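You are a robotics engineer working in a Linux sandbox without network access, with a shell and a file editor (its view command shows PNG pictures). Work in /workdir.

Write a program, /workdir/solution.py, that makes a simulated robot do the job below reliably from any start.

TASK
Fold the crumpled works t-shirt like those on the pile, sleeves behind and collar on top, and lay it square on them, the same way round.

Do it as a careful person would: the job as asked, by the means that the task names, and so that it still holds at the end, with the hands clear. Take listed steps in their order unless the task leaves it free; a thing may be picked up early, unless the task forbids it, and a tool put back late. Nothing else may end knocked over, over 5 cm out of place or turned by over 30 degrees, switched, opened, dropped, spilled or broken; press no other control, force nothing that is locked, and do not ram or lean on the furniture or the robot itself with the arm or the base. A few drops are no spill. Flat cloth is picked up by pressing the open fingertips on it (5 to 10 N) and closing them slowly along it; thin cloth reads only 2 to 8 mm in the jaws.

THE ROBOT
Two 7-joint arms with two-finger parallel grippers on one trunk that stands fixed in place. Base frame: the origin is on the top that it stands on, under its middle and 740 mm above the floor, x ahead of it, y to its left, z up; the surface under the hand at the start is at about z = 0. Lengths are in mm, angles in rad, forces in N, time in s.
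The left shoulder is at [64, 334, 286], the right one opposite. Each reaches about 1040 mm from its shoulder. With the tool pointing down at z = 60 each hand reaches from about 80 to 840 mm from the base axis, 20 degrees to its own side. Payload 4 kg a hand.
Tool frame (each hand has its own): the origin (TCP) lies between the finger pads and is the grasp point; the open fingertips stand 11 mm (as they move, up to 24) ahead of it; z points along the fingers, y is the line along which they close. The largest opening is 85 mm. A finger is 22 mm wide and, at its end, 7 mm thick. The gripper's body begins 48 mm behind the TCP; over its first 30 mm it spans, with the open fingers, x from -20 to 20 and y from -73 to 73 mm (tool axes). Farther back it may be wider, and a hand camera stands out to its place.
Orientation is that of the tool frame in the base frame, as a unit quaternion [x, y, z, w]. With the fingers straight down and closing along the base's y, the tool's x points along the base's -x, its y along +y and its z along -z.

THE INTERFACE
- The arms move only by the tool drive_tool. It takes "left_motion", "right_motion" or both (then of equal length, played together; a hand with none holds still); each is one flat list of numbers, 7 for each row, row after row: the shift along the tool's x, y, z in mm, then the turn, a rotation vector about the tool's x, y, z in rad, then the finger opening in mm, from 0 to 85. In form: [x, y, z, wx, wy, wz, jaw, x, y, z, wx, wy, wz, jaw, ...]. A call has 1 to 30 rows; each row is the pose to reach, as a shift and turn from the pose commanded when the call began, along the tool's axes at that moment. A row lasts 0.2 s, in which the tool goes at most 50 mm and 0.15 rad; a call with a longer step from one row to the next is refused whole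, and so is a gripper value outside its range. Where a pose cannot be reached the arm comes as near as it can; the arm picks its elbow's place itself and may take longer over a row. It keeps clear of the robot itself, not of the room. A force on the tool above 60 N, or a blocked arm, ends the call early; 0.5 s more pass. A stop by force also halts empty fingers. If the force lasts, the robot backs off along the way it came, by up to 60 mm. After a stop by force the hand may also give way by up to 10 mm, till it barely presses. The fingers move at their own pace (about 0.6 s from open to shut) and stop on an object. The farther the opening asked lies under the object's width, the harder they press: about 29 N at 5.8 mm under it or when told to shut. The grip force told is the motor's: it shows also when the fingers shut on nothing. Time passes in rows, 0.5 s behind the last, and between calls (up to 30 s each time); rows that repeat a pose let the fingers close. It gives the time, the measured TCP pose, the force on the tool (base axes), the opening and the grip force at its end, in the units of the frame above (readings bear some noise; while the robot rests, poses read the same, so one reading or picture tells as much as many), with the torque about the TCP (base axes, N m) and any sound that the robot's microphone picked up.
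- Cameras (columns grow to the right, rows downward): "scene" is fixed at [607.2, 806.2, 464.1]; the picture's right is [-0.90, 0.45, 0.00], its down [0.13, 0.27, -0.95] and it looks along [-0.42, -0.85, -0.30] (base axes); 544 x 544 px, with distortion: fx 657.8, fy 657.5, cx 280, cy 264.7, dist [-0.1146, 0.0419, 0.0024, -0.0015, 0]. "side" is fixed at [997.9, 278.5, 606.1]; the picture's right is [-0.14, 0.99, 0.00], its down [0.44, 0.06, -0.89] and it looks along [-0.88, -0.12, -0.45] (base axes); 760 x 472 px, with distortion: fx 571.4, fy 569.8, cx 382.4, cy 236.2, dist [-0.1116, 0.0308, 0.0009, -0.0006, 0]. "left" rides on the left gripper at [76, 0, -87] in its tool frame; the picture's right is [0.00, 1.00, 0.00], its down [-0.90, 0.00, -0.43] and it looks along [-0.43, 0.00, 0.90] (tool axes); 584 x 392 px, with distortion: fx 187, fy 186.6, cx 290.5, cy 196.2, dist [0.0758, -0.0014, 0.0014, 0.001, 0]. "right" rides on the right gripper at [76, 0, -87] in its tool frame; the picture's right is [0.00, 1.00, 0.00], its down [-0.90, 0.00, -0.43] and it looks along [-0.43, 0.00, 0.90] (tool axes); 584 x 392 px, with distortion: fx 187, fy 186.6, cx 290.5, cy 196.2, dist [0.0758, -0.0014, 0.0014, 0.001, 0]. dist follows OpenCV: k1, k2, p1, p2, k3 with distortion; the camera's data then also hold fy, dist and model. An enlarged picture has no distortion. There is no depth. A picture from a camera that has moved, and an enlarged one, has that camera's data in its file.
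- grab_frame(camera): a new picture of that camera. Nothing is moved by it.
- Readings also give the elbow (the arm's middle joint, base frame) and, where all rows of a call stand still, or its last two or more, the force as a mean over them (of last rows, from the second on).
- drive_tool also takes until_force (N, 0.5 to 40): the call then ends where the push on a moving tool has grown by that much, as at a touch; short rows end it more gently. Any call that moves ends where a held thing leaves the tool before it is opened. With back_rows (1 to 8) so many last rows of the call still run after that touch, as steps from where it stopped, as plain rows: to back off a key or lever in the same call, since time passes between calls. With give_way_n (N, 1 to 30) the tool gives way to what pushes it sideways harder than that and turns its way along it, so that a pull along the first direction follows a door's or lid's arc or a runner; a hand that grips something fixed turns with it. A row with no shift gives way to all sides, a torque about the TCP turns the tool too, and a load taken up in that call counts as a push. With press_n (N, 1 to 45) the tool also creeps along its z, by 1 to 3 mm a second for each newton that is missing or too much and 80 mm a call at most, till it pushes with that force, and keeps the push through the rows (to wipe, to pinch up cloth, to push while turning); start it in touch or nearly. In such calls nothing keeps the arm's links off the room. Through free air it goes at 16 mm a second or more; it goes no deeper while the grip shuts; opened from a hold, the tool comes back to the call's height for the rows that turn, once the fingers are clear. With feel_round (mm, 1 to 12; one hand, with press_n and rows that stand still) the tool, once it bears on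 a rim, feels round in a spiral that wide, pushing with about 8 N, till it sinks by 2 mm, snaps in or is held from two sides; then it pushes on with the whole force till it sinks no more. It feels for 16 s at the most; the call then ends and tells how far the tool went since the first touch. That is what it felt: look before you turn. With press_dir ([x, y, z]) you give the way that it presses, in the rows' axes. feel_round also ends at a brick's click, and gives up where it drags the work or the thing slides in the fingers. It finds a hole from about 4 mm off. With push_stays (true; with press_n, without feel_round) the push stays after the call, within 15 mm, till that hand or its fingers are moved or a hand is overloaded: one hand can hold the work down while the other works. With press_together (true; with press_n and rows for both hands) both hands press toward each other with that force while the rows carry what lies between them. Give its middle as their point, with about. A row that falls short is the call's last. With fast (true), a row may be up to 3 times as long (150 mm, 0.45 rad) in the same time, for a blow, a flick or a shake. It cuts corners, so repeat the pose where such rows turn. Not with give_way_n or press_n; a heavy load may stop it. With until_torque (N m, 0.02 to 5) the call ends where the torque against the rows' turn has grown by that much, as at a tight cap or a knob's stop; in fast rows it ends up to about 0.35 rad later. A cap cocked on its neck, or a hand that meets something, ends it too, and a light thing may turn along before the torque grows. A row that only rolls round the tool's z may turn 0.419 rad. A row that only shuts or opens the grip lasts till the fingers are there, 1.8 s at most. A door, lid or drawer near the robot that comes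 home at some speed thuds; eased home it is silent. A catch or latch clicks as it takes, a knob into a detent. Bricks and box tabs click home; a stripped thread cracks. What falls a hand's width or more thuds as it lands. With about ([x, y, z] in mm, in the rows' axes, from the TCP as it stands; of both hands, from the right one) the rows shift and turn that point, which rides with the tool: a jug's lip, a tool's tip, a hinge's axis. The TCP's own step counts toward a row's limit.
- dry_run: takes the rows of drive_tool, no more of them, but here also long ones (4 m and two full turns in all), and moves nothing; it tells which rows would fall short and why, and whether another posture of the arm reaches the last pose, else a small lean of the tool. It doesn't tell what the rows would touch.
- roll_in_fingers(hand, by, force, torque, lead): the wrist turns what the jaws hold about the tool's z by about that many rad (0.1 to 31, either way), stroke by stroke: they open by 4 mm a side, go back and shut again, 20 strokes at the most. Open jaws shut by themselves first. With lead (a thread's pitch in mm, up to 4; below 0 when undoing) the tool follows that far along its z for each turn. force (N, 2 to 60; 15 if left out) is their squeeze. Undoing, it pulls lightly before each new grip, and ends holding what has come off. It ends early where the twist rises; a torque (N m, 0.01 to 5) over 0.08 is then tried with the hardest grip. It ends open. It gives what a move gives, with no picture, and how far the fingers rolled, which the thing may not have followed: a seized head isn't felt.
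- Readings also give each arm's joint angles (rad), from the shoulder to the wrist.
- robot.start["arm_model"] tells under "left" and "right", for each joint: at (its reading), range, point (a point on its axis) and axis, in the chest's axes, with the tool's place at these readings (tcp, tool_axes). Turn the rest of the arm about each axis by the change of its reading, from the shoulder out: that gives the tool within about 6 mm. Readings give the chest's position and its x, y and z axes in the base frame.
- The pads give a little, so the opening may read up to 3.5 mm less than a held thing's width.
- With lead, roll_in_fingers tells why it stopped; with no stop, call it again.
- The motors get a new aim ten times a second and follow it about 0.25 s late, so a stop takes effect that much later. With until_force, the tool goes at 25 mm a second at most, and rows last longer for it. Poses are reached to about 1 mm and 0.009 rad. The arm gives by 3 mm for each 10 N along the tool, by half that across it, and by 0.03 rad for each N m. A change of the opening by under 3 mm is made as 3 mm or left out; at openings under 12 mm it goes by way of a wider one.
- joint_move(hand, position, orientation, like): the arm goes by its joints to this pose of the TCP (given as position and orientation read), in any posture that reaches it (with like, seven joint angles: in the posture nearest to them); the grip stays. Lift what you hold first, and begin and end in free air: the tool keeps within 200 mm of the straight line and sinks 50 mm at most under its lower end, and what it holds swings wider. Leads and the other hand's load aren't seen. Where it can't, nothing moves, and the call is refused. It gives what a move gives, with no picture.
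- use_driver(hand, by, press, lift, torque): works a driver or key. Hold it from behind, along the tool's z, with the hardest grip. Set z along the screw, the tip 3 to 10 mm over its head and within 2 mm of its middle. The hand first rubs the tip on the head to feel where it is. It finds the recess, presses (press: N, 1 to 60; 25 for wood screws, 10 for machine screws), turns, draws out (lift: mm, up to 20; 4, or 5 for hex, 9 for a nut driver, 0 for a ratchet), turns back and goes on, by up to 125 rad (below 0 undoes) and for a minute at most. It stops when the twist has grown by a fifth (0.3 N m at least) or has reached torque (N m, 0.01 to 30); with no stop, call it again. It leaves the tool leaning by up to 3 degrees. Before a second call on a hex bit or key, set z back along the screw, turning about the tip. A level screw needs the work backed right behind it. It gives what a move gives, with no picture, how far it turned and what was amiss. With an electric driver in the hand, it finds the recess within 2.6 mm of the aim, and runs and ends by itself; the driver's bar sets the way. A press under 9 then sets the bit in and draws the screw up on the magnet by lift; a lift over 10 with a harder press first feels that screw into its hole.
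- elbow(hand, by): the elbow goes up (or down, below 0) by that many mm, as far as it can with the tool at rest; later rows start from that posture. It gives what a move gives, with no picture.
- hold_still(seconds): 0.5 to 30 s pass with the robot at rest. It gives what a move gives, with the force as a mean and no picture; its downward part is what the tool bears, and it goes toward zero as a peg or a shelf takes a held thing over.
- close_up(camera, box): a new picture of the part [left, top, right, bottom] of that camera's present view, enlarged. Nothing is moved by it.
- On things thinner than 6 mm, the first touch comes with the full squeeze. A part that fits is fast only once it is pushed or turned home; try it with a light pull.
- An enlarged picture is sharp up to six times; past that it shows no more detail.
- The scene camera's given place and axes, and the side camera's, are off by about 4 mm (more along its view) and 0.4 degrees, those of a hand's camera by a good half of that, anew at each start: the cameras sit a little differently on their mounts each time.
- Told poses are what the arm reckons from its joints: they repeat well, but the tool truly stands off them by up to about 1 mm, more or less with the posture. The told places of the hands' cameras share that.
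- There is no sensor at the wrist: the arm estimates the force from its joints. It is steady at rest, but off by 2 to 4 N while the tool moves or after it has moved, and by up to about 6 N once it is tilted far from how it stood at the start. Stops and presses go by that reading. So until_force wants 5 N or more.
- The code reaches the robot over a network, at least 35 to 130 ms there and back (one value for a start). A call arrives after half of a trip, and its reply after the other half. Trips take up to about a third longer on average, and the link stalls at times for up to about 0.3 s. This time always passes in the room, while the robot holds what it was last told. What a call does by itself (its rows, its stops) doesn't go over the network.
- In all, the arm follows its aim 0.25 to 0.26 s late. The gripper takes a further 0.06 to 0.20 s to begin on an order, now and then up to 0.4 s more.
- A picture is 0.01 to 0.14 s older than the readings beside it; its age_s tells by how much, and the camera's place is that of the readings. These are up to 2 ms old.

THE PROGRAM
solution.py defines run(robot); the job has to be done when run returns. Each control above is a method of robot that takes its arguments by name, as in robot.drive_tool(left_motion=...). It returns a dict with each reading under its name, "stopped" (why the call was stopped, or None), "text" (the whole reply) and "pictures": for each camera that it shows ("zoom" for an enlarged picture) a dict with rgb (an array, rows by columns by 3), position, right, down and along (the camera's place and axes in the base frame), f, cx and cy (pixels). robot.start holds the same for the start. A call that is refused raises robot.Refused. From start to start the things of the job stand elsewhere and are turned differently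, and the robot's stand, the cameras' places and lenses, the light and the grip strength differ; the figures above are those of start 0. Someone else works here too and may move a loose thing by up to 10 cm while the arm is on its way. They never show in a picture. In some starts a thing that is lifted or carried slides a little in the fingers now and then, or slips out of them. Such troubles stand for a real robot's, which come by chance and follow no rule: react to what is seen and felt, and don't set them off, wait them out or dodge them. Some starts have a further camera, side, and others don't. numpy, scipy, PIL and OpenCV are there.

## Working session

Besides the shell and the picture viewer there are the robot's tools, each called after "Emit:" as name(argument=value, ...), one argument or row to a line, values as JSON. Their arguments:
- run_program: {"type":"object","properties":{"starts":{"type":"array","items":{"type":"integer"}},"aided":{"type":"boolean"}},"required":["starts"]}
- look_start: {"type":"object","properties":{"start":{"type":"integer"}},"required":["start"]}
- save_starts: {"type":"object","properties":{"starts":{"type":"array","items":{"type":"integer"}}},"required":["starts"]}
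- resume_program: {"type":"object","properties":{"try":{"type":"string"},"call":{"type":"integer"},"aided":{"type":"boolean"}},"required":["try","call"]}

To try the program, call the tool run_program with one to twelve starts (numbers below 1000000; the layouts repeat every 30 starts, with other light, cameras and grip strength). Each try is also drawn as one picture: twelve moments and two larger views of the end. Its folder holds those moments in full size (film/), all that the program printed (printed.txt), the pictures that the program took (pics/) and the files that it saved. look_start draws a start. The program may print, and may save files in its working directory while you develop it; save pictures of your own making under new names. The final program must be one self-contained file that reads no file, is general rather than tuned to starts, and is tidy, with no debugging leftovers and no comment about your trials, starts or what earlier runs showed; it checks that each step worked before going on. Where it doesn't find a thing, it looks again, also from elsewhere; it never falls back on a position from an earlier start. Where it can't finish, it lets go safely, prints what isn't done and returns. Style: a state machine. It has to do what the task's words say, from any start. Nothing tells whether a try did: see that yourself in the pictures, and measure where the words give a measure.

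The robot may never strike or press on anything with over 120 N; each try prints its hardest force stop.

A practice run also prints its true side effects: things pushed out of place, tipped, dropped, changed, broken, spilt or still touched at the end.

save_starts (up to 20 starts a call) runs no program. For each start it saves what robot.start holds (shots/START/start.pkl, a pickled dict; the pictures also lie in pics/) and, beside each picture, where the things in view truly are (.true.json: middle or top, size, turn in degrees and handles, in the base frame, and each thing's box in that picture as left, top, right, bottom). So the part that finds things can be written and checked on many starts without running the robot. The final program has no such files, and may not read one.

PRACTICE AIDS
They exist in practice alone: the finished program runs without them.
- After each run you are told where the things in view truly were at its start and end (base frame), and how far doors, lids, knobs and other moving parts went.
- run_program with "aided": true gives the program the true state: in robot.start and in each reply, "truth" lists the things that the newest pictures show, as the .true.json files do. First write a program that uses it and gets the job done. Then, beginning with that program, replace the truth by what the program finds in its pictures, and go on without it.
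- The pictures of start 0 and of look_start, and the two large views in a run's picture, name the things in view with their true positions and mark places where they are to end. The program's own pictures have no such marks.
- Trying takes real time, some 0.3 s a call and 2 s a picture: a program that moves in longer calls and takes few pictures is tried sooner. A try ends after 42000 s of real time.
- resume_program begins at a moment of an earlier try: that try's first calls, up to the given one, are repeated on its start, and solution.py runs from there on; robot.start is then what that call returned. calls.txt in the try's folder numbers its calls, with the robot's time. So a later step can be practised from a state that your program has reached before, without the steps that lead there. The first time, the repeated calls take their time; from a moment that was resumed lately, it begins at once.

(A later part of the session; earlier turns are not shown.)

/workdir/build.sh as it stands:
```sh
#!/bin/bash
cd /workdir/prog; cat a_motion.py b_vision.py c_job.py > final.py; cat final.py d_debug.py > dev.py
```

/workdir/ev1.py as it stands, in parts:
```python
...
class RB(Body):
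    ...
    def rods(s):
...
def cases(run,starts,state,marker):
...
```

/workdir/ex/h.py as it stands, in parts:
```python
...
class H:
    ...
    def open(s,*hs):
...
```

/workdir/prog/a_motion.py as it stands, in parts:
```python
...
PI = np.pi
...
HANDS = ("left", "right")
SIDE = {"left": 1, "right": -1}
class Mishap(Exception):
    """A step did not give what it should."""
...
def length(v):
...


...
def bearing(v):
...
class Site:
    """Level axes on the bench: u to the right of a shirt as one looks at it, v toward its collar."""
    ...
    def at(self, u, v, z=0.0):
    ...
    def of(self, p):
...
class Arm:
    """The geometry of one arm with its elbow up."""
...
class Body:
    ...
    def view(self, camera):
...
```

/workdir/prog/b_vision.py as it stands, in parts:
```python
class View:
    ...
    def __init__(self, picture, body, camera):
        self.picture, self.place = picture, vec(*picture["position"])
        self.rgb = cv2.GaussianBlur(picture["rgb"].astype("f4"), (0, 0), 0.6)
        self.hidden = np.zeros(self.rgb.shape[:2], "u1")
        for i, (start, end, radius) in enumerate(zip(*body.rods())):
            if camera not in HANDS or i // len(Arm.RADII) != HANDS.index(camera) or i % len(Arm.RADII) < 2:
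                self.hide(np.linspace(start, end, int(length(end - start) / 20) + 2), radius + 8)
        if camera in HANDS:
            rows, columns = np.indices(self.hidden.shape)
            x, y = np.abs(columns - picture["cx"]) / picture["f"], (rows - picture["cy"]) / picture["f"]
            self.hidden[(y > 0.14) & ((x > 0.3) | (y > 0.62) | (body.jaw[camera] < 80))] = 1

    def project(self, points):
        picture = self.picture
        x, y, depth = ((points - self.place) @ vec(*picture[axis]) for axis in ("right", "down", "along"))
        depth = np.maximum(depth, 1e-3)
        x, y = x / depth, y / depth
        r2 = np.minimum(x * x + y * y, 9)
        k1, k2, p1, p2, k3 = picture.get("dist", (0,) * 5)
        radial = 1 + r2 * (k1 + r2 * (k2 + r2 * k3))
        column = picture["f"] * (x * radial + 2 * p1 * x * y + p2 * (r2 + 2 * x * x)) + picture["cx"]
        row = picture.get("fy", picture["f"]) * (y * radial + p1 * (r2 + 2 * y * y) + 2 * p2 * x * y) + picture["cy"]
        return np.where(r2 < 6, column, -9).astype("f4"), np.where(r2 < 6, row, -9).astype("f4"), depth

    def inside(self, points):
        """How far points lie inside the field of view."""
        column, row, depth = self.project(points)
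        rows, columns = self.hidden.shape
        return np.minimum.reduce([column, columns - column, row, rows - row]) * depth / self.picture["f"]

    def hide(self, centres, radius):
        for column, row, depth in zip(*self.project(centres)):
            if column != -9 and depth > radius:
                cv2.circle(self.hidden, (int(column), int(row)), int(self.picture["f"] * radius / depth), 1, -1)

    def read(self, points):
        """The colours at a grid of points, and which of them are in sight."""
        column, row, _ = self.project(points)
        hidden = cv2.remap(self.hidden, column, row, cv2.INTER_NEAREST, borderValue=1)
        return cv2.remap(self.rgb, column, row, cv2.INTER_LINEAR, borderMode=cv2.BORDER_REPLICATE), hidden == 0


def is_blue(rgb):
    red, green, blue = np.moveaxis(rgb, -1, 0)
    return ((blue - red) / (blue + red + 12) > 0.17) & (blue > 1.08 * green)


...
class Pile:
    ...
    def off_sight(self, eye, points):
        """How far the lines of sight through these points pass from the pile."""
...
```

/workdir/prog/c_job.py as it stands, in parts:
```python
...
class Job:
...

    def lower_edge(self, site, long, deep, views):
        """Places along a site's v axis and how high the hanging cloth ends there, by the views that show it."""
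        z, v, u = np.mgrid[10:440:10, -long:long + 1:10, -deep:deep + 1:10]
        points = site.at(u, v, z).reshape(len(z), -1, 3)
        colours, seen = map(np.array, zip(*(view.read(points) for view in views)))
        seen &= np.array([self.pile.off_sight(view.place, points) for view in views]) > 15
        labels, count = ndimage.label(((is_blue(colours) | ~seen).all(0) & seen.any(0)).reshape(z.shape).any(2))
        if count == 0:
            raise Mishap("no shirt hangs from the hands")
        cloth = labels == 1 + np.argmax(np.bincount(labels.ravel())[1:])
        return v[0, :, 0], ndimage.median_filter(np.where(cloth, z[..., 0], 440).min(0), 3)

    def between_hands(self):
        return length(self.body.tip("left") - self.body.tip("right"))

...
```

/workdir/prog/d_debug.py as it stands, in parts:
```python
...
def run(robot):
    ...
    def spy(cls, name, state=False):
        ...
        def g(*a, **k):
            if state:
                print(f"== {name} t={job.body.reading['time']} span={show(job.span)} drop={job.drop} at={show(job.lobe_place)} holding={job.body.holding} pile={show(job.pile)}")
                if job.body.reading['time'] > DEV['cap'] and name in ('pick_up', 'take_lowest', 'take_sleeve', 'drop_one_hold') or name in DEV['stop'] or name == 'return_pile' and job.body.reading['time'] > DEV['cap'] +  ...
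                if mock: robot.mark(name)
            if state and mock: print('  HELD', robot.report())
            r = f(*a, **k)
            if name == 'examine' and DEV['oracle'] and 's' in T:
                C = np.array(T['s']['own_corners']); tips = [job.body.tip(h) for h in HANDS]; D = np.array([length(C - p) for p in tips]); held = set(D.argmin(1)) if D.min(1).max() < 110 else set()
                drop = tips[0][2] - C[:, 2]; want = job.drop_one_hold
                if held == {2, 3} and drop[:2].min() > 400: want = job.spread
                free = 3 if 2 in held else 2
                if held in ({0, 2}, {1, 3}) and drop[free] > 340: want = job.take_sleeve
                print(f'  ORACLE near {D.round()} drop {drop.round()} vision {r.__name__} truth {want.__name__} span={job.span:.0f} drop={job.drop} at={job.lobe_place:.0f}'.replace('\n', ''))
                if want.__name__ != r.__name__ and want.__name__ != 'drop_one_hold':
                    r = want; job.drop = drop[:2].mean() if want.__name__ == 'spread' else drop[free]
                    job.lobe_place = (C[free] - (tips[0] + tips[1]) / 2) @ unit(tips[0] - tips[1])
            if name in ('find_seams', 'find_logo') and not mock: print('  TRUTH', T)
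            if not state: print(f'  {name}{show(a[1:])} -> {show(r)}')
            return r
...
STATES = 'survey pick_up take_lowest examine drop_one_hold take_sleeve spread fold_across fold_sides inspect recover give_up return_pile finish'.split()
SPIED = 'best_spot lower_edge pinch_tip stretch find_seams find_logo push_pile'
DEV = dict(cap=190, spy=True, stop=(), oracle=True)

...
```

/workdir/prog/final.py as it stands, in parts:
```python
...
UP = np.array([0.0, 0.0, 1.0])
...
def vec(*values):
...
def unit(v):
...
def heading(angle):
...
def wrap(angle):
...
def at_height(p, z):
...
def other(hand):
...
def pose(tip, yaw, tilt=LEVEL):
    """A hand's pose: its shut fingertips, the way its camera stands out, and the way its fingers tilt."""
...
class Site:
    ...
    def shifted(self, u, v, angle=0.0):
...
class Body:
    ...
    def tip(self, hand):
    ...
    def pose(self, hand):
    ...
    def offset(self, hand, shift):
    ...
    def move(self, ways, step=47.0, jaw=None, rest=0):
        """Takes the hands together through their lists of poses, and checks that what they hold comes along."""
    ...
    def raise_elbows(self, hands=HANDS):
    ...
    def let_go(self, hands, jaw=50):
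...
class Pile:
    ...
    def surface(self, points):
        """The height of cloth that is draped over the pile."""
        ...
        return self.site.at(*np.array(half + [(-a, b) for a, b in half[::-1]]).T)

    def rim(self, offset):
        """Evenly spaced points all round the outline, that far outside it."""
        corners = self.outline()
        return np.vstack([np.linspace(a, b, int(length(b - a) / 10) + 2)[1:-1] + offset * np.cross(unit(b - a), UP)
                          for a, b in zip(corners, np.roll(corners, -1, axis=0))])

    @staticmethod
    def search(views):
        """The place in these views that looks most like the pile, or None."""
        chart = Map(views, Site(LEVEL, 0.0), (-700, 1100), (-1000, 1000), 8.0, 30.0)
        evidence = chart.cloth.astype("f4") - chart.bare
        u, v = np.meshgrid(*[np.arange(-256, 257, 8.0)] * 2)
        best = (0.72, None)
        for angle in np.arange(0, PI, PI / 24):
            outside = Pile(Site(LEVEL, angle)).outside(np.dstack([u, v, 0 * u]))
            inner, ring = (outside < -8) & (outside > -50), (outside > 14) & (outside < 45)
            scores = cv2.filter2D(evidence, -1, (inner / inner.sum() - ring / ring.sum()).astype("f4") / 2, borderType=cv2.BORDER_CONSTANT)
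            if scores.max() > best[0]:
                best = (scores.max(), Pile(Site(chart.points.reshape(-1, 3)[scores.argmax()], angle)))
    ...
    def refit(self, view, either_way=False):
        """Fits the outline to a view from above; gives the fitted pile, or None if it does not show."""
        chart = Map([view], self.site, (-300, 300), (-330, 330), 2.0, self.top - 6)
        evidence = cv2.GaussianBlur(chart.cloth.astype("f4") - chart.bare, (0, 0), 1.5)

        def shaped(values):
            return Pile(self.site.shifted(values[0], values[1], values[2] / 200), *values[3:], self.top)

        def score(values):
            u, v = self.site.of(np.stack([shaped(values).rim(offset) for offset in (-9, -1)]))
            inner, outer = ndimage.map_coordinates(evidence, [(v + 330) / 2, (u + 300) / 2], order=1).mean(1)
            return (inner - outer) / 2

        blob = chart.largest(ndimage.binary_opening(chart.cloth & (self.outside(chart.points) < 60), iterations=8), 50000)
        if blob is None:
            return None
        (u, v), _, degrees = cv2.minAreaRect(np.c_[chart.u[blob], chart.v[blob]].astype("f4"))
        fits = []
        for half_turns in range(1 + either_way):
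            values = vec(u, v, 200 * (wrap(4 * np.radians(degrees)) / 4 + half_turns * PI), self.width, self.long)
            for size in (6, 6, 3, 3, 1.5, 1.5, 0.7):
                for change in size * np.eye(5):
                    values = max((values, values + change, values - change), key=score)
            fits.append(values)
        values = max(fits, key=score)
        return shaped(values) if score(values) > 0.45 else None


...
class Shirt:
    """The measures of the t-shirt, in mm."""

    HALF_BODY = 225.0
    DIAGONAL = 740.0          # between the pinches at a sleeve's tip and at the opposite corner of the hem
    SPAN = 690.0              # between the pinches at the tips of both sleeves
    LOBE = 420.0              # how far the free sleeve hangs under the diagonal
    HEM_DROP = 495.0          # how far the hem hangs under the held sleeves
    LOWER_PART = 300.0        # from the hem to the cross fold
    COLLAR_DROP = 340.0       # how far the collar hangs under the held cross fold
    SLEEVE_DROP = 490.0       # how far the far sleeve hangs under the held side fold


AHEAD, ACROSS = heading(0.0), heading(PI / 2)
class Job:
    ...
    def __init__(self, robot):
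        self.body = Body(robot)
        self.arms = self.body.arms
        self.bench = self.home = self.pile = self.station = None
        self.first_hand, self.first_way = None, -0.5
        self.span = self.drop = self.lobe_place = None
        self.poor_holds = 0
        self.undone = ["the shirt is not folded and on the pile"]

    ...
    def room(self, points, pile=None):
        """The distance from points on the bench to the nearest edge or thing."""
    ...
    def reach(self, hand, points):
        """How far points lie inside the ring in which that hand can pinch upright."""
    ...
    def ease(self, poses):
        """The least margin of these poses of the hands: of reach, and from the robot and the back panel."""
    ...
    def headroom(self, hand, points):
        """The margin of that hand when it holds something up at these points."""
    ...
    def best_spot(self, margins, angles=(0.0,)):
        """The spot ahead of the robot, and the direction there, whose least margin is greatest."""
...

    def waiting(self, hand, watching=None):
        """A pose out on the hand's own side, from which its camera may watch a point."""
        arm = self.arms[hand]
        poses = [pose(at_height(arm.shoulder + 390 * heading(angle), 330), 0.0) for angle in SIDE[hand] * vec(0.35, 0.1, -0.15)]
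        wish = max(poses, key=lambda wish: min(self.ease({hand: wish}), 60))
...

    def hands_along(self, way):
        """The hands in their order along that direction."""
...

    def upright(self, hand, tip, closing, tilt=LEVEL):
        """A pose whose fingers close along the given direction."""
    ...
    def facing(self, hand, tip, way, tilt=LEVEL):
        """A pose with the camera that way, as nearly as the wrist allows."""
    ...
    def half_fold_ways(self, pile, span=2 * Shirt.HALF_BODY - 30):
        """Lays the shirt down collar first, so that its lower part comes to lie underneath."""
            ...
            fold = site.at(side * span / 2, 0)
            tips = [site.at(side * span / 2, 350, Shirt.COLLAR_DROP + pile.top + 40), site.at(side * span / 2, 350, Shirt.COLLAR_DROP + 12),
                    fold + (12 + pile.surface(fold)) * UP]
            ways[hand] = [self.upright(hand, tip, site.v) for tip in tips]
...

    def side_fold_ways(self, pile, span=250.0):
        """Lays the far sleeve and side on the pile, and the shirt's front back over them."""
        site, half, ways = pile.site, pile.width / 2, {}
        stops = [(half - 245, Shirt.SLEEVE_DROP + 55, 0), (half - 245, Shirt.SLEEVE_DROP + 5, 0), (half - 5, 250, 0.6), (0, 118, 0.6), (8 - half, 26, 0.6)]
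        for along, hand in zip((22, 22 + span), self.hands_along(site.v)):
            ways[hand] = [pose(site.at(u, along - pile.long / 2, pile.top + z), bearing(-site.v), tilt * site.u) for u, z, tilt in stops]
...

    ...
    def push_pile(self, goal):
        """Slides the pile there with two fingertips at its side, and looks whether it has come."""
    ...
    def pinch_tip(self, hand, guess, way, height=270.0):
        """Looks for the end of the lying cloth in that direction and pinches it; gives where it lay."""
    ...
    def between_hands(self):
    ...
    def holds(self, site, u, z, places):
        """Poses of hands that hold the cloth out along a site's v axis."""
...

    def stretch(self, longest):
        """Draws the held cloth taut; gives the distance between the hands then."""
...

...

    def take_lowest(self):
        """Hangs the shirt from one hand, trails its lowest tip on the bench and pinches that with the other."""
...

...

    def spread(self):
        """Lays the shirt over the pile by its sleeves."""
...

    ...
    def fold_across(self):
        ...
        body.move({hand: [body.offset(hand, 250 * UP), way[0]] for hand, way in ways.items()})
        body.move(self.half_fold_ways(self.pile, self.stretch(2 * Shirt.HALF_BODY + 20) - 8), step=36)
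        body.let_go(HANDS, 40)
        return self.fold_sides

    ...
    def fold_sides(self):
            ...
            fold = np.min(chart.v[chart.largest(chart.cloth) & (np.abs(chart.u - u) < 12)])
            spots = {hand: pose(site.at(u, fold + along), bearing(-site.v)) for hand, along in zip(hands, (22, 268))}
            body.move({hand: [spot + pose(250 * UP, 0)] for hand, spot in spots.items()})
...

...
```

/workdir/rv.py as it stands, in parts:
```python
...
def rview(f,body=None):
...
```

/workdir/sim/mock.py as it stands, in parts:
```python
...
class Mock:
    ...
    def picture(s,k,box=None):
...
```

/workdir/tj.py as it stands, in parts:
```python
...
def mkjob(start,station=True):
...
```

View /workdir/v/a.png

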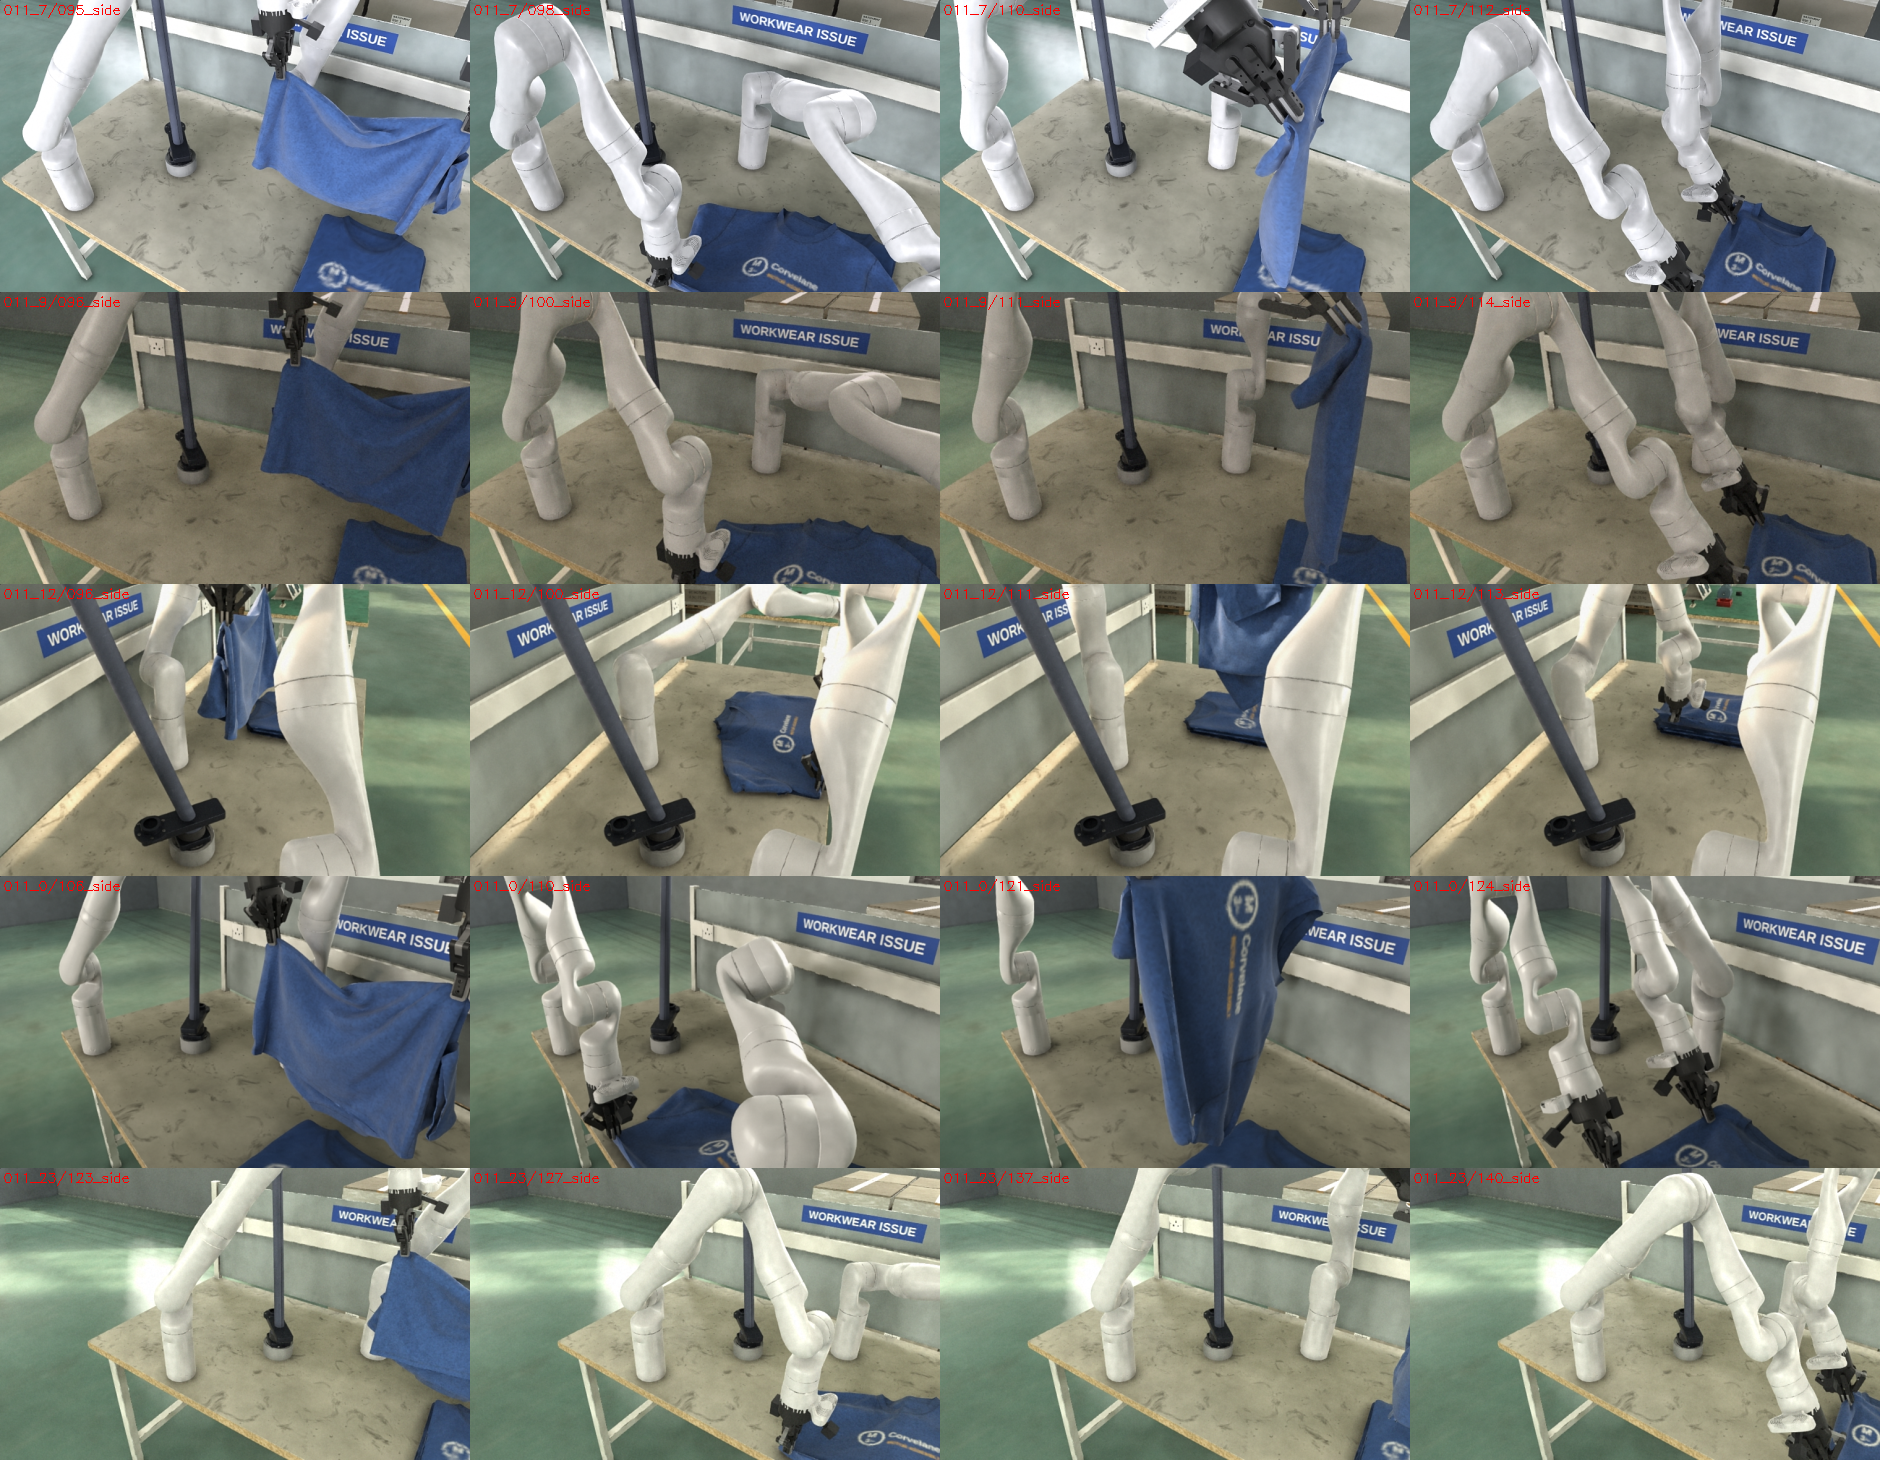

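```bash
cd /workdir; cp -r prog prog_011; python3 - <<'E'
import re
def sub(f,a,b,n=1):
    s=open(f).read(); assert s.count(a)>=1,(f,a); assert n!=1 or s.count(a)==1,(f,a,s.count(a)); open(f,'w').write(s.replace(a,b))
def block(f,start,end,new):
    s=open(f).read(); i=s.index(start); j=s.index(end,i+1); open(f,'w').write(s[:i]+new+s[j:])
open('ed.py','w').write('''def sub(f,a,b,n=1):
    s=open(f).read(); assert s.count(a)>=1,(f,a); assert n!=1 or s.count(a)==1,(f,a,s.count(a)); open(f,'w').write(s.replace(a,b))
def block(f,start,end,new):
    s=open(f).read(); i=s.index(start); j=s.index(end,i+1); open(f,'w').write(s[:i]+new+s[j:])
A,B,C,D='prog/a_motion.py','prog/b_vision.py','prog/c_job.py','prog/d_debug.py'
''')
B='prog/b_vision.py'; C='prog/c_job.py'
block(B,'        self.hidden = np.zeros','    def project','''        self.free = np.full(self.rgb.shape[:2], 1e6, "f4")   # how far each pixel sees before it meets the robot
        balls = []
        for i, (start, end, radius) in enumerate(zip(*body.rods())):
            if camera not in HANDS or i // len(Arm.RADII) != HANDS.index(camera) or i % len(Arm.RADII) < 2:
                centres = np.linspace(start, end, int(length(end - start) / 20) + 2)
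                balls += [(depth, column, row, radius + 8) for column, row, depth in zip(*self.project(centres))]
        for depth, column, row, radius in sorted(balls, reverse=True):
            if column != -9 and depth > radius:
                cv2.circle(self.free, (int(column), int(row)), int(picture["f"] * radius / depth), float(depth - radius), -1)
        if camera in HANDS:
            rows, columns = np.indices(self.free.shape)
            x, y = np.abs(columns - picture["cx"]) / picture["f"], (rows - picture["cy"]) / picture["f"]
            self.free[(y > 0.14) & ((x > 0.3) | (y > 0.62) | (body.jaw[camera] < 80))] = 0

''')
sub(B,'rows, columns = self.hidden.shape','rows, columns = self.free.shape')
block(B,'    def hide(','def is_blue','''    def read(self, points):
        """The colours at a grid of points, and which of them are in sight."""
        column, row, depth = self.project(points)
        free = cv2.remap(self.free, column, row, cv2.INTER_NEAREST, borderValue=0)
        return cv2.remap(self.rgb, column, row, cv2.INTER_LINEAR, borderMode=cv2.BORDER_REPLICATE), free > depth


''')
block(C,'    def lower_edge','    def between_hands','''    def lower_edge(self, view, site, long):
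        """Places along a site's v axis, and how high over each the hanging cloth ends."""
        z, v = np.mgrid[10:500:5, -long:long + 1:5]
        points = site.at(0 * v, v, z)
        colours, seen = view.read(points)
        labels, count = ndimage.label(ndimage.binary_opening(is_blue(colours) & seen & (self.pile.off_sight(view.place, points) > 15)))
        if count == 0:
            raise Mishap("no shirt hangs from the hands")
        cloth = labels == 1 + np.argmax(np.bincount(labels.ravel())[1:])
        return v[0], np.where(cloth, z, 500).min(0)

''')
E
./build.sh; cat > ev2.py <<'E'
from ev1 import *
for s,j,T,last,pile,head in cases('011',(7,8,9,12,13,15,18,0,1,23,2),'examine','  lower_edge'):
    e=last['scene']; site=Site((T['l']+T['r'])/2,bearing(T['l']-T['r'])-PI/2); view=rview(e['f'],RB(j,T)); j.pile=pile
    v,edge=j.lower_edge(view,site,380); drops=T['l'][2]-edge; drop=drops.max(); low=v[drops>drop-45]; span=length(T['l']-T['r'])-15
    steep={h:drop-np.interp(end+50*SIDE[h],v,drops) for h,end in zip(HANDS,(low[-1],low[0]))}
    C=[x['tr'] for x in last.values() if x['tr'] and x['call']>=e['call']][0]['C']; k=C[:,2].argmin(); hem=max(steep,key=steep.get)
    print(f"{s}.{e['n']:<3} span {span:.0f} drop {drop:.0f} true {T['l'][2]-C[k,2]:.0f} {['H0','H1','S2','S3'][k]} wide {np.ptp(low)} steep {steep['left']:.0f} {steep['right']:.0f} | true v {site.of(C[k])[1]:.0f} geo {SIDE[hem]*(np.sqrt(640**2-drop**2)-span/2):.0f} img {(low[-1] if hem=='left' else low[0])-SIDE[hem]*35}")
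E
python3 ev2.py
```

```text
7.1   span 672 drop 362 true 367 S2 wide 240 steep 210 55 | true v 171 geo 192 img 165
7.2   span 655 drop 486 true 494 H1 wide 475 steep 395 420 | true v 189 geo -89 img -240
8.1   span 672 drop 331 true 344 S2 wide 345 steep 170 95 | true v 183 geo 212 img 195
8.2   span 723 drop 362 true 375 S2 wide 350 steep 265 85 | true v 145 geo 166 img 160
8.3   span 752 drop 412 true 420 S2 wide 225 steep 250 55 | true v 109 geo 114 img 115
9.1   span 685 drop 353 true 364 S2 wide 270 steep 215 50 | true v 169 geo 192 img 175
9.2   span 661 drop 492 true 498 H1 wide 450 steep 410 425 | true v 192 geo -79 img -215
12.1   span 721 drop 442 true 444 S2 wide 190 steep 230 65 | true v 93 geo 102 img 95
12.2   span 654 drop 500 true 509 H1 wide 420 steep 400 435 | true v 184 geo -72 img -205
13.1   span 754 drop 398 true 421 S2 wide 250 steep 240 65 | true v 92 geo 124 img 120
13.2   span 592 drop 521 true 531 S3 wide 80 steep 130 80 | true v -195 geo 76 img -120
13.3   span 776 drop 342 true 351 S3 wide 140 steep 65 60 | true v 18 geo 153 img 35
13.4   span 787 drop 460 true 462 S3 wide 210 steep 260 60 | true v 125 geo 51 img 125
15.1   span 715 drop 445 true 454 S2 wide 195 steep 225 70 | true v 80 geo 102 img 80
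15.2   span 757 drop 423 true 422 S2 wide 205 steep 245 60 | true v 101 geo 102 img 95
15.3   span 764 drop 427 true 421 S2 wide 205 steep 255 60 | true v 107 geo 95 img 95
15.4   span 692 drop 367 true 362 S2 wide 245 steep 200 55 | true v 180 geo 178 img 170
18.1   span 769 drop 405 true 410 S2 wide 190 steep 230 65 | true v 86 geo 111 img 85
18.2   span 768 drop 412 true 411 S2 wide 215 steep 260 60 | true v 108 geo 106 img 115
18.3   span 743 drop 401 true 402 S2 wide 235 steep 270 60 | true v 132 geo 127 img 140
0.1   span 674 drop 465 true 459 S2 wide 180 steep 225 65 | true v 89 geo 103 img 105
0.2   span 637 drop 492 true 491 H1 wide 450 steep 400 425 | true v 199 geo -91 img -185
1.1   span 673 drop 473 true 481 S2 wide 170 steep 225 65 | true v 70 geo 95 img 80
1.2   span 716 drop 461 true 458 S2 wide 205 steep 265 65 | true v 102 geo 86 img 115
1.3   span 750 drop 436 true 441 S2 wide 210 steep 245 60 | true v 98 geo 94 img 90
23.1   span 745 drop 391 true 409 S3 wide 310 steep 90 245 | true v -173 geo -134 img -145
23.2   span 699 drop 489 true 500 H0 wide 440 steep 420 400 | true v -205 geo 63 img 210
2.1   span 753 drop 352 true 334 H0 wide 90 steep 110 75 | true v 106 geo 158 img 100
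2.2   span 786 drop 386 true 388 S2 wide 175 steep 225 65 | true v 72 geo 117 img 70
2.3   span 713 drop 354 true 370 S2 wide 195 steep 195 60 | true v 118 geo 177 img 90
```

```bash
cd /workdir; python3 - <<'E'
from ed import *
block(C,'    def take_lowest','    def spread(self)','''    def hanging_length(self, holder):
        """Measures with the other hand's camera, held low and level, how far the shirt hangs from this one."""
        body, hand = self.body, other(holder)
        top = body.tip(holder)
        sight = unit(at_height(top - self.waiting(hand)[:3], 0))
        poses = [self.upright(hand, at_height(top - 380 * way, 130), way, 0.9 * way) for way in map(heading, bearing(sight) + vec(0, -0.3, 0.3, -0.6, 0.6))]
        body.move({hand: [max(poses, key=lambda wish: min(self.ease({hand: wish}), 40))]})
        view = body.view(hand)
        _, edge = self.lower_edge(view, Site(top, bearing(top - view.place)), 150)
        return top[2] - edge.min()

    def take_lowest(self):
        """Hangs the shirt from one hand, trails its lowest tip on the bench and pinches that with the other."""
        body = self.body
        holder, = body.holding
        taker = other(holder)
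        spot, way = self.best_spot(lambda points, way: [
            self.room(points, self.station), self.room(points + 130 * way, self.station), self.reach(taker, points) + 70,
            self.headroom(holder, points + 390 * way + 500 * UP) + 60, self.headroom(holder, points - 160 * way + self.HANG_HEIGHT * UP) + 60,
            length(points - 160 * way - at_height(self.arms[taker].shoulder, 0)) - 140],
            SIDE[holder] * np.arange(0.9, 1.7, 0.1))
        start = self.facing(holder, spot - 160 * way + self.HANG_HEIGHT * UP, AHEAD)
        body.move({holder: [body.offset(holder, max(0, 200 - body.tip(holder)[2]) * UP), start + pose(150 * way, 0)], taker: [self.waiting(taker)]}, jaw=85)
        if length(self.pile.site.origin - self.station.site.origin) > 35:
            self.push_pile(self.station.site)
            body.move({taker: [self.waiting(taker)]})
        body.move({holder: [start]}, step=25)
        hung = min(self.hanging_length(holder), Shirt.DIAGONAL + 50)
        body.move({holder: [pose(at_height(start, hung + 85), start[3])], taker: [self.waiting(taker)]})
        body.move({holder: [self.facing(holder, spot + 390 * way + (hung - 270) * UP, way)]})
        body.raise_elbows()
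        self.pinch_tip(taker, spot, -way)
        return self.examine

    def examine(self):
        """Draws the shirt taut before the scene camera; its lower edge tells what the hands hold."""
        body, scene = self.body, self.body.view("scene")

        def margins(points, way):
            across = np.cross(UP, way)
            marks = [points + v * across + z * UP for v in (-190, 190) for z in (40, 330)]
            return [*(self.headroom(hand, points + SIDE[hand] * 370 * across + self.SHOW_HEIGHT * UP) + 50 for hand in HANDS),
                    *map(scene.inside, marks), *(self.pile.off_sight(scene.place, mark) for mark in marks),
                    300 * (np.abs(unit((points - scene.place) * (1, 1, 0)) @ way) - 0.55), 50 + self.room(points) / 5]

        spot, way = self.best_spot(margins, np.arange(-0.8, 0.9, 0.1))
        site, width = Site(spot, bearing(way)), self.between_hands()
        tops = self.holds(site, 0, self.SHOW_HEIGHT, {hand: SIDE[hand] * width / 2 for hand in HANDS})
        body.move({hand: [body.offset(hand, max(0, 250 - body.tip(hand)[2]) * UP), top] for hand, top in tops.items()})
        self.span = self.stretch(Shirt.DIAGONAL + 70) - 15
        v, edge = self.lower_edge(body.view("scene"), site, 380)
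        drops = self.SHOW_HEIGHT - edge
        low = drops > drops.max() - 45
        ends = dict(zip(HANDS, v[low][[-1, 0]]))
        rises = {hand: drops.max() - np.interp(end + 50 * SIDE[hand], v, drops) for hand, end in ends.items()}
        gentle, steep = sorted(HANDS, key=rises.get)
        if self.span > Shirt.SPAN - 90 and rises[gentle] > 250 and np.ptp(v[low]) > 370:
            self.drop = np.median(drops[low])
            return self.spread
        if self.span > Shirt.SPAN - 50 and rises[gentle] < 120 and rises[steep] > 145:
            self.drop, self.lobe_place, self.hem_hand = drops.max(), ends[steep] - 35 * SIDE[steep], steep
            return self.take_sleeve
        return self.drop_one_hold

    def drop_one_hold(self):
        """Lets the shirt swing down from one hand, to start over from the other."""
        body = self.body
        self.poor_holds += 1
        hand = body.holding[self.poor_holds % 2 if self.span > Shirt.SPAN - 50 else 0]
        spot, _ = self.best_spot(lambda points, _: [self.room(points) - 40, *(self.headroom(h, points + self.SHOW_HEIGHT * UP) for h in HANDS)])
        body.move(self.ways_of([self.holds(Site(spot, 0.0), 0, self.SHOW_HEIGHT, {hand: SIDE[hand] * 240, other(hand): -SIDE[hand] * 30})]))
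        body.let_go([hand])
        return self.take_lowest

    def take_sleeve(self):
        """With the diagonal held, trails the free sleeve on the bench; the hand that has the hem changes to it."""
        body, hem_hand, sleeve_hand = self.body, self.hem_hand, other(self.hem_hand)
        places = {hand: SIDE[hand] * self.span / 2 - self.lobe_place for hand in HANDS}
        stops = [(55, self.drop + 30), (-90, self.drop - 55), (-160, self.drop - 130)]
        spot, way = self.best_spot(lambda points, way: [
            self.room(points + 30 * way), self.room(points - 120 * way), self.reach(hem_hand, points) + 40,
            *(self.headroom(hand, points + u * way + v * np.cross(UP, way) + z * UP) + 100 for hand, v in places.items() for u, z in stops)],
            np.arange(-0.3, 0.31, 0.1))
        site = Site(spot, bearing(way))
        ways = self.ways_of([self.holds(site, u, z, places) for u, z in stops])
        body.move({hand: way[:1] for hand, way in ways.items()}, step=32)
        ways[hem_hand] += self.holds(site, -175, 70, {hem_hand: places[hem_hand] - 50 * SIDE[hem_hand]}).values()
        ways[sleeve_hand] += self.holds(site, -160, self.drop - 150, {sleeve_hand: places[sleeve_hand] - 100 * SIDE[sleeve_hand]}).values()
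        body.move({hand: way[1:] for hand, way in ways.items()}, step=32)
        body.let_go([hem_hand])
        body.move({hem_hand: [body.offset(hem_hand, 120 * UP)]})
        self.pinch_tip(hem_hand, spot + 25 * way, unit(way + 0.45 * SIDE[hem_hand] * site.v))
        return self.examine

''')
sub(C,'''    def stretch(self''','''    @staticmethod
    def ways_of(stops):
        return {hand: [stop[hand] for stop in stops] for hand in HANDS}

    def stretch(self''')
sub(C,'self.span = self.drop = self.lobe_place = None','self.span = self.drop = self.lobe_place = self.hem_hand = None')
block(C,'    def waiting(','    def hands_along','''    def waiting(self, hand):
        """A pose out on the hand's own side."""
        arm = self.arms[hand]
        poses = [pose(at_height(arm.shoulder + 390 * heading(angle), 330), 0.0) for angle in SIDE[hand] * vec(0.35, 0.1, -0.15)]
        return max(poses, key=lambda wish: min(self.ease({hand: wish}), 60))

''')
sub(C,'''            tips = [site.at(side * span / 2, 350, Shirt.COLLAR_DROP + pile.top + 40), site.at(side * span / 2, 350, Shirt.COLLAR_DROP + 12),
                    fold + (12 + pile.surface(fold)) * UP]''','''            tips = [site.at(side * span / 2, 365, Shirt.COLLAR_DROP + pile.top + 5), fold + (12 + pile.surface(fold)) * UP]''')
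sub(C,'COLLAR_DROP = 340.0 ','COLLAR_DROP = 355.0 ')
sub(C,'    LOBE = 420.0              # how far the free sleeve hangs under the diagonal\n','')
sub(C,'''        body.move(self.half_fold_ways(self.pile, self.stretch(2 * Shirt.HALF_BODY + 20) - 8), step=36)
''','''        ways = self.half_fold_ways(self.pile, self.stretch(2 * Shirt.HALF_BODY + 5))
        body.move({hand: way[1:] for hand, way in ways.items()})
''')
sub(C,'(half - 5, 250, 0.6)','(half + 10, 275, 0.6)')
sub(C,'def side_fold_ways(self, pile, span=250.0):','def side_fold_ways(self, pile):')
sub(C,'zip((22, 22 + span), self.hands_along(site.v))','zip(Shirt.SIDE_HOLDS + (2, 5), self.hands_along(site.v))')
sub(C,'zip(hands, (22, 268))','zip(hands, Shirt.SIDE_HOLDS)')
sub(C,'''    SLEEVE_DROP''','''    SIDE_HOLDS = vec(22, 228)  # from the cross fold to the pinches on the side fold
    SLEEVE_DROP''')
# lenient pile fit
sub(B,'''        (u, v), _, degrees = cv2.minAreaRect(np.c_[chart.u[blob], chart.v[blob]].astype("f4"))
        fits = []
        for half_turns in range(1 + either_way):
            values = vec(u, v, 200 * (wrap(4 * np.radians(degrees)) / 4 + half_turns * PI), self.width, self.long)
''','''        (u, v), sides, degrees = cv2.minAreaRect(np.c_[chart.u[blob], chart.v[blob]].astype("f4"))
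        rough, fits = vec(u, v, 50 * wrap(4 * np.radians(degrees)), self.width, self.long), []
        for half_turns in range(1 + either_way):
            values = rough + (0, 0, 200 * PI * half_turns, 0, 0)
''')
sub(B,'''        return shaped(values) if score(values) > 0.45 else None
''','''        if score(values) > 0.45:
            return shaped(values)
        return shaped(rough) if not either_way and np.abs(sorted(sides) - rough[3:]).max() < 50 else None
''')
sub(D,"oracle=True","oracle=False")
sub(D,"SPIED = 'best_spot lower_edge","SPIED = 'best_spot hanging_length")
sub(D,"if name == 'examine' and DEV['oracle'] and 's' in T:","if name == 'examine' and 's' in T:")
sub(D,"if want.__name__ != r.__name__ and want.__name__ != 'drop_one_hold':","if DEV['oracle'] and want.__name__ != r.__name__ and want.__name__ != 'drop_one_hold':")
sub(D,"at={job.lobe_place:.0f}'","at={job.lobe_place}'")
E
./build.sh; cat > t1.py <<'E'
from tj import *
for s in (7,0,1,23):
    j=mkjob(s); print('start',s,j.station.site.origin)
    for holder in HANDS:
        taker=other(holder); self=j
        f=lambda points, way: [
            self.room(points, self.station), self.room(points + 130 * way, self.station), self.reach(taker, points) + 70,
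            self.headroom(holder, points + 390 * way + 500 * UP) + 60, self.headroom(holder, points - 160 * way + self.HANG_HEIGHT * UP) + 60,
            length(points - 160 * way - at_height(self.arms[taker].shoulder, 0)) - 140]
        spot,way=j.best_spot(f,SIDE[holder] * np.arange(0.9, 1.7, 0.1)); top=spot-160*way+850*UP
        sight = unit(at_height(top - self.waiting(taker)[:3], 0))
        poses = [self.upright(taker, at_height(top - 380 * w, 130), w, 0.9 * w) for w in map(heading, bearing(sight) + vec(0, -0.3, 0.3, -0.6, 0.6))]
        print(' hold',holder,spot,way,np.round(f(spot,way)),[round(j.ease({taker:w})) for w in poses],poses[0])
    for hem in HANDS:
      for span,drop,lobe in ((672,362,170),(750,440,95)):
        places = {hand: SIDE[hand] * span / 2 - SIDE[hem]*lobe for hand in HANDS}
        stops = [(55, drop + 30), (-90, drop - 55), (-160, drop - 130)]
        f=lambda points, way: [
            self.room(points + 30 * way), self.room(points - 120 * way), self.reach(hem, points) + 40,
            *(self.headroom(hand, points + u * way + v * np.cross(UP, way) + z * UP) + 100 for hand, v in places.items() for u, z in stops)]
        spot,way=j.best_spot(f,np.arange(-0.3, 0.31, 0.1)); site=Site(spot,bearing(way))
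        print(' hem',hem,spot,way,np.round(f(spot,way)),[round(j.ease(j.holds(site,u,z,places))) for u,z in stops], round(j.ease(j.holds(site,-175,70,{hem:places[hem]-50*SIDE[hem]}))))
    print(' half',[round(j.ease({h:w[i] for h,w in j.half_fold_ways(j.pile,455).items()})) for i in range(2)],'side',[round(j.ease({h:w[i] for h,w in j.side_fold_ways(j.pile).items()})) for i in range(5)])
    site=j.pile.site.shifted(*j.HALF_FOLD_AT); print(' N',j.ease({hand: pose(site.at(-140,along), bearing(-site.v)) for hand, along in zip(j.hands_along(site.v), Shirt.SIDE_HOLDS)}))
E
python3 t1.py
```

```text
start 7 [530. 356.   0.]
 hold left [310.  20.   0.] [0.36 0.93 0.  ] [145. 136. 255. 165. 158. 138.] [100, 100, 100, 100, 100] [ 427.56 -466.15  130.      6.76   -0.42    0.8     0.  ]
 hold right [350. 170.   0.] [ 0.17 -0.99  0.  ] [120. 117. 156. 145. 152. 123.] [100, 100, 38, 100, -107] [553.05 629.98 130.    -0.65  -0.55  -0.72   0.  ]
 hem left [380.  90.   0.] [0.96 0.3  0.  ] [130. 176. 195. 216. 159. 125. 376. 339. 285.] [100, 75, 72] 100
 hem left [390. 100.   0.] [1. 0. 0.] [122. 193. 197. 219. 136. 120. 218. 134. 118.] [100, 100, 83] 100
 hem right [350.  80.   0.] [1. 0. 0.] [138. 149. 297. 292. 189. 140. 308. 210. 140.] [100, 68, 19] 64
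 hem right [360. 100.   0.] [1. 0. 0.] [142. 165. 286. 260. 208. 150. 216. 149. 148.] [100, 87, 37] 100
 half [40, 100] side [100, 100, 76, 65, 64]
 N 62.38404810405302
start 0 [538.86 362.69   0.  ]
 hold left [310.  30.   0.] [0.36 0.93 0.  ] [152. 139. 263. 166. 149. 145.] [100, 100, 100, 100, 100] [ 423.68 -458.15  130.      6.75   -0.41    0.8     0.  ]
 hold right [350. 180.   0.] [ 0.17 -0.99  0.  ] [124. 124. 151. 148. 143. 123.] [100, 100, 50, 100, -96] [564.03 631.28 130.    -0.69  -0.57  -0.7    0.  ]
 hem left [390. 110.   0.] [1. 0. 0.] [125. 197. 192. 274. 191. 128. 276. 194. 132.] [100, 92, 73] 100
 hem left [400. 110.   0.] [1. 0. 0.] [118. 206. 200. 230. 147. 133. 227. 142. 125.] [100, 100, 90] 100
 hem right [370. 110.   0.] [ 1.  -0.1  0. ] [141. 184. 272. 326. 214. 160. 326. 214. 144.] [100, 93, 39] 54
 hem right [360. 110.   0.] [1. 0. 0.] [146. 169. 278. 265. 201. 150. 220. 154. 150.] [100, 80, 30] 100
 half [39, 100] side [100, 100, 79, 65, 65]
 N 62.38404810405302
start 1 [539.92 361.26   0.  ]
 hold left [310.  30.   0.] [0.36 0.93 0.  ] [152. 139. 263. 167. 149. 145.] [100, 100, 100, 100, 100] [ 423.4  -458.28  130.      6.75   -0.41    0.8     0.  ]
 hold right [350. 180.   0.] [ 0.17 -0.99  0.  ] [123. 124. 152. 148. 142. 123.] [100, 100, 50, 100, -97] [563.73 631.53 130.    -0.69  -0.57  -0.7    0.  ]
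 hem left [390. 110.   0.] [1. 0. 0.] [125. 197. 192. 275. 191. 129. 276. 194. 133.] [100, 92, 73] 100
 hem left [400. 110.   0.] [1. 0. 0.] [118. 206. 200. 231. 148. 133. 227. 142. 126.] [100, 100, 90] 100
 hem right [370. 110.   0.] [ 1.  -0.1  0. ] [141. 184. 272. 326. 214. 160. 326. 214. 144.] [100, 93, 39] 53
 hem right [360. 110.   0.] [1. 0. 0.] [146. 169. 277. 265. 201. 150. 221. 155. 150.] [100, 80, 30] 100
 half [41, 100] side [100, 100, 78, 65, 65]
 N 62.38404810405302
start 23 [536.33 365.08   0.  ]
 hold left [310.  30.   0.] [0.36 0.93 0.  ] [152. 139. 263. 166. 148. 145.] [100, 100, 100, 100, 100] [ 423.64 -458.17  130.      6.75   -0.41    0.8     0.  ]
 hold right [350. 180.   0.] [ 0.17 -0.99  0.  ] [124. 124. 151. 148. 143. 123.] [100, 100, 51, 100, -96] [564.15 631.19 130.    -0.69  -0.57  -0.7    0.  ]
 hem left [390. 110.   0.] [1. 0. 0.] [125. 197. 192. 274. 191. 128. 276. 194. 132.] [100, 92, 73] 100
 hem left [400. 110.   0.] [1. 0. 0.] [118. 206. 200. 230. 148. 133. 227. 142. 125.] [100, 100, 90] 100
 hem right [370. 110.   0.] [ 1.  -0.1  0. ] [141. 184. 272. 326. 214. 160. 326. 214. 144.] [100, 93, 39] 54
 hem right [360. 110.   0.] [1. 0. 0.] [146. 169. 278. 265. 201. 150. 220. 154. 150.] [100, 80, 30] 100
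 half [38, 100] side [100, 100, 79, 65, 64]
 N 62.38404810405305
```

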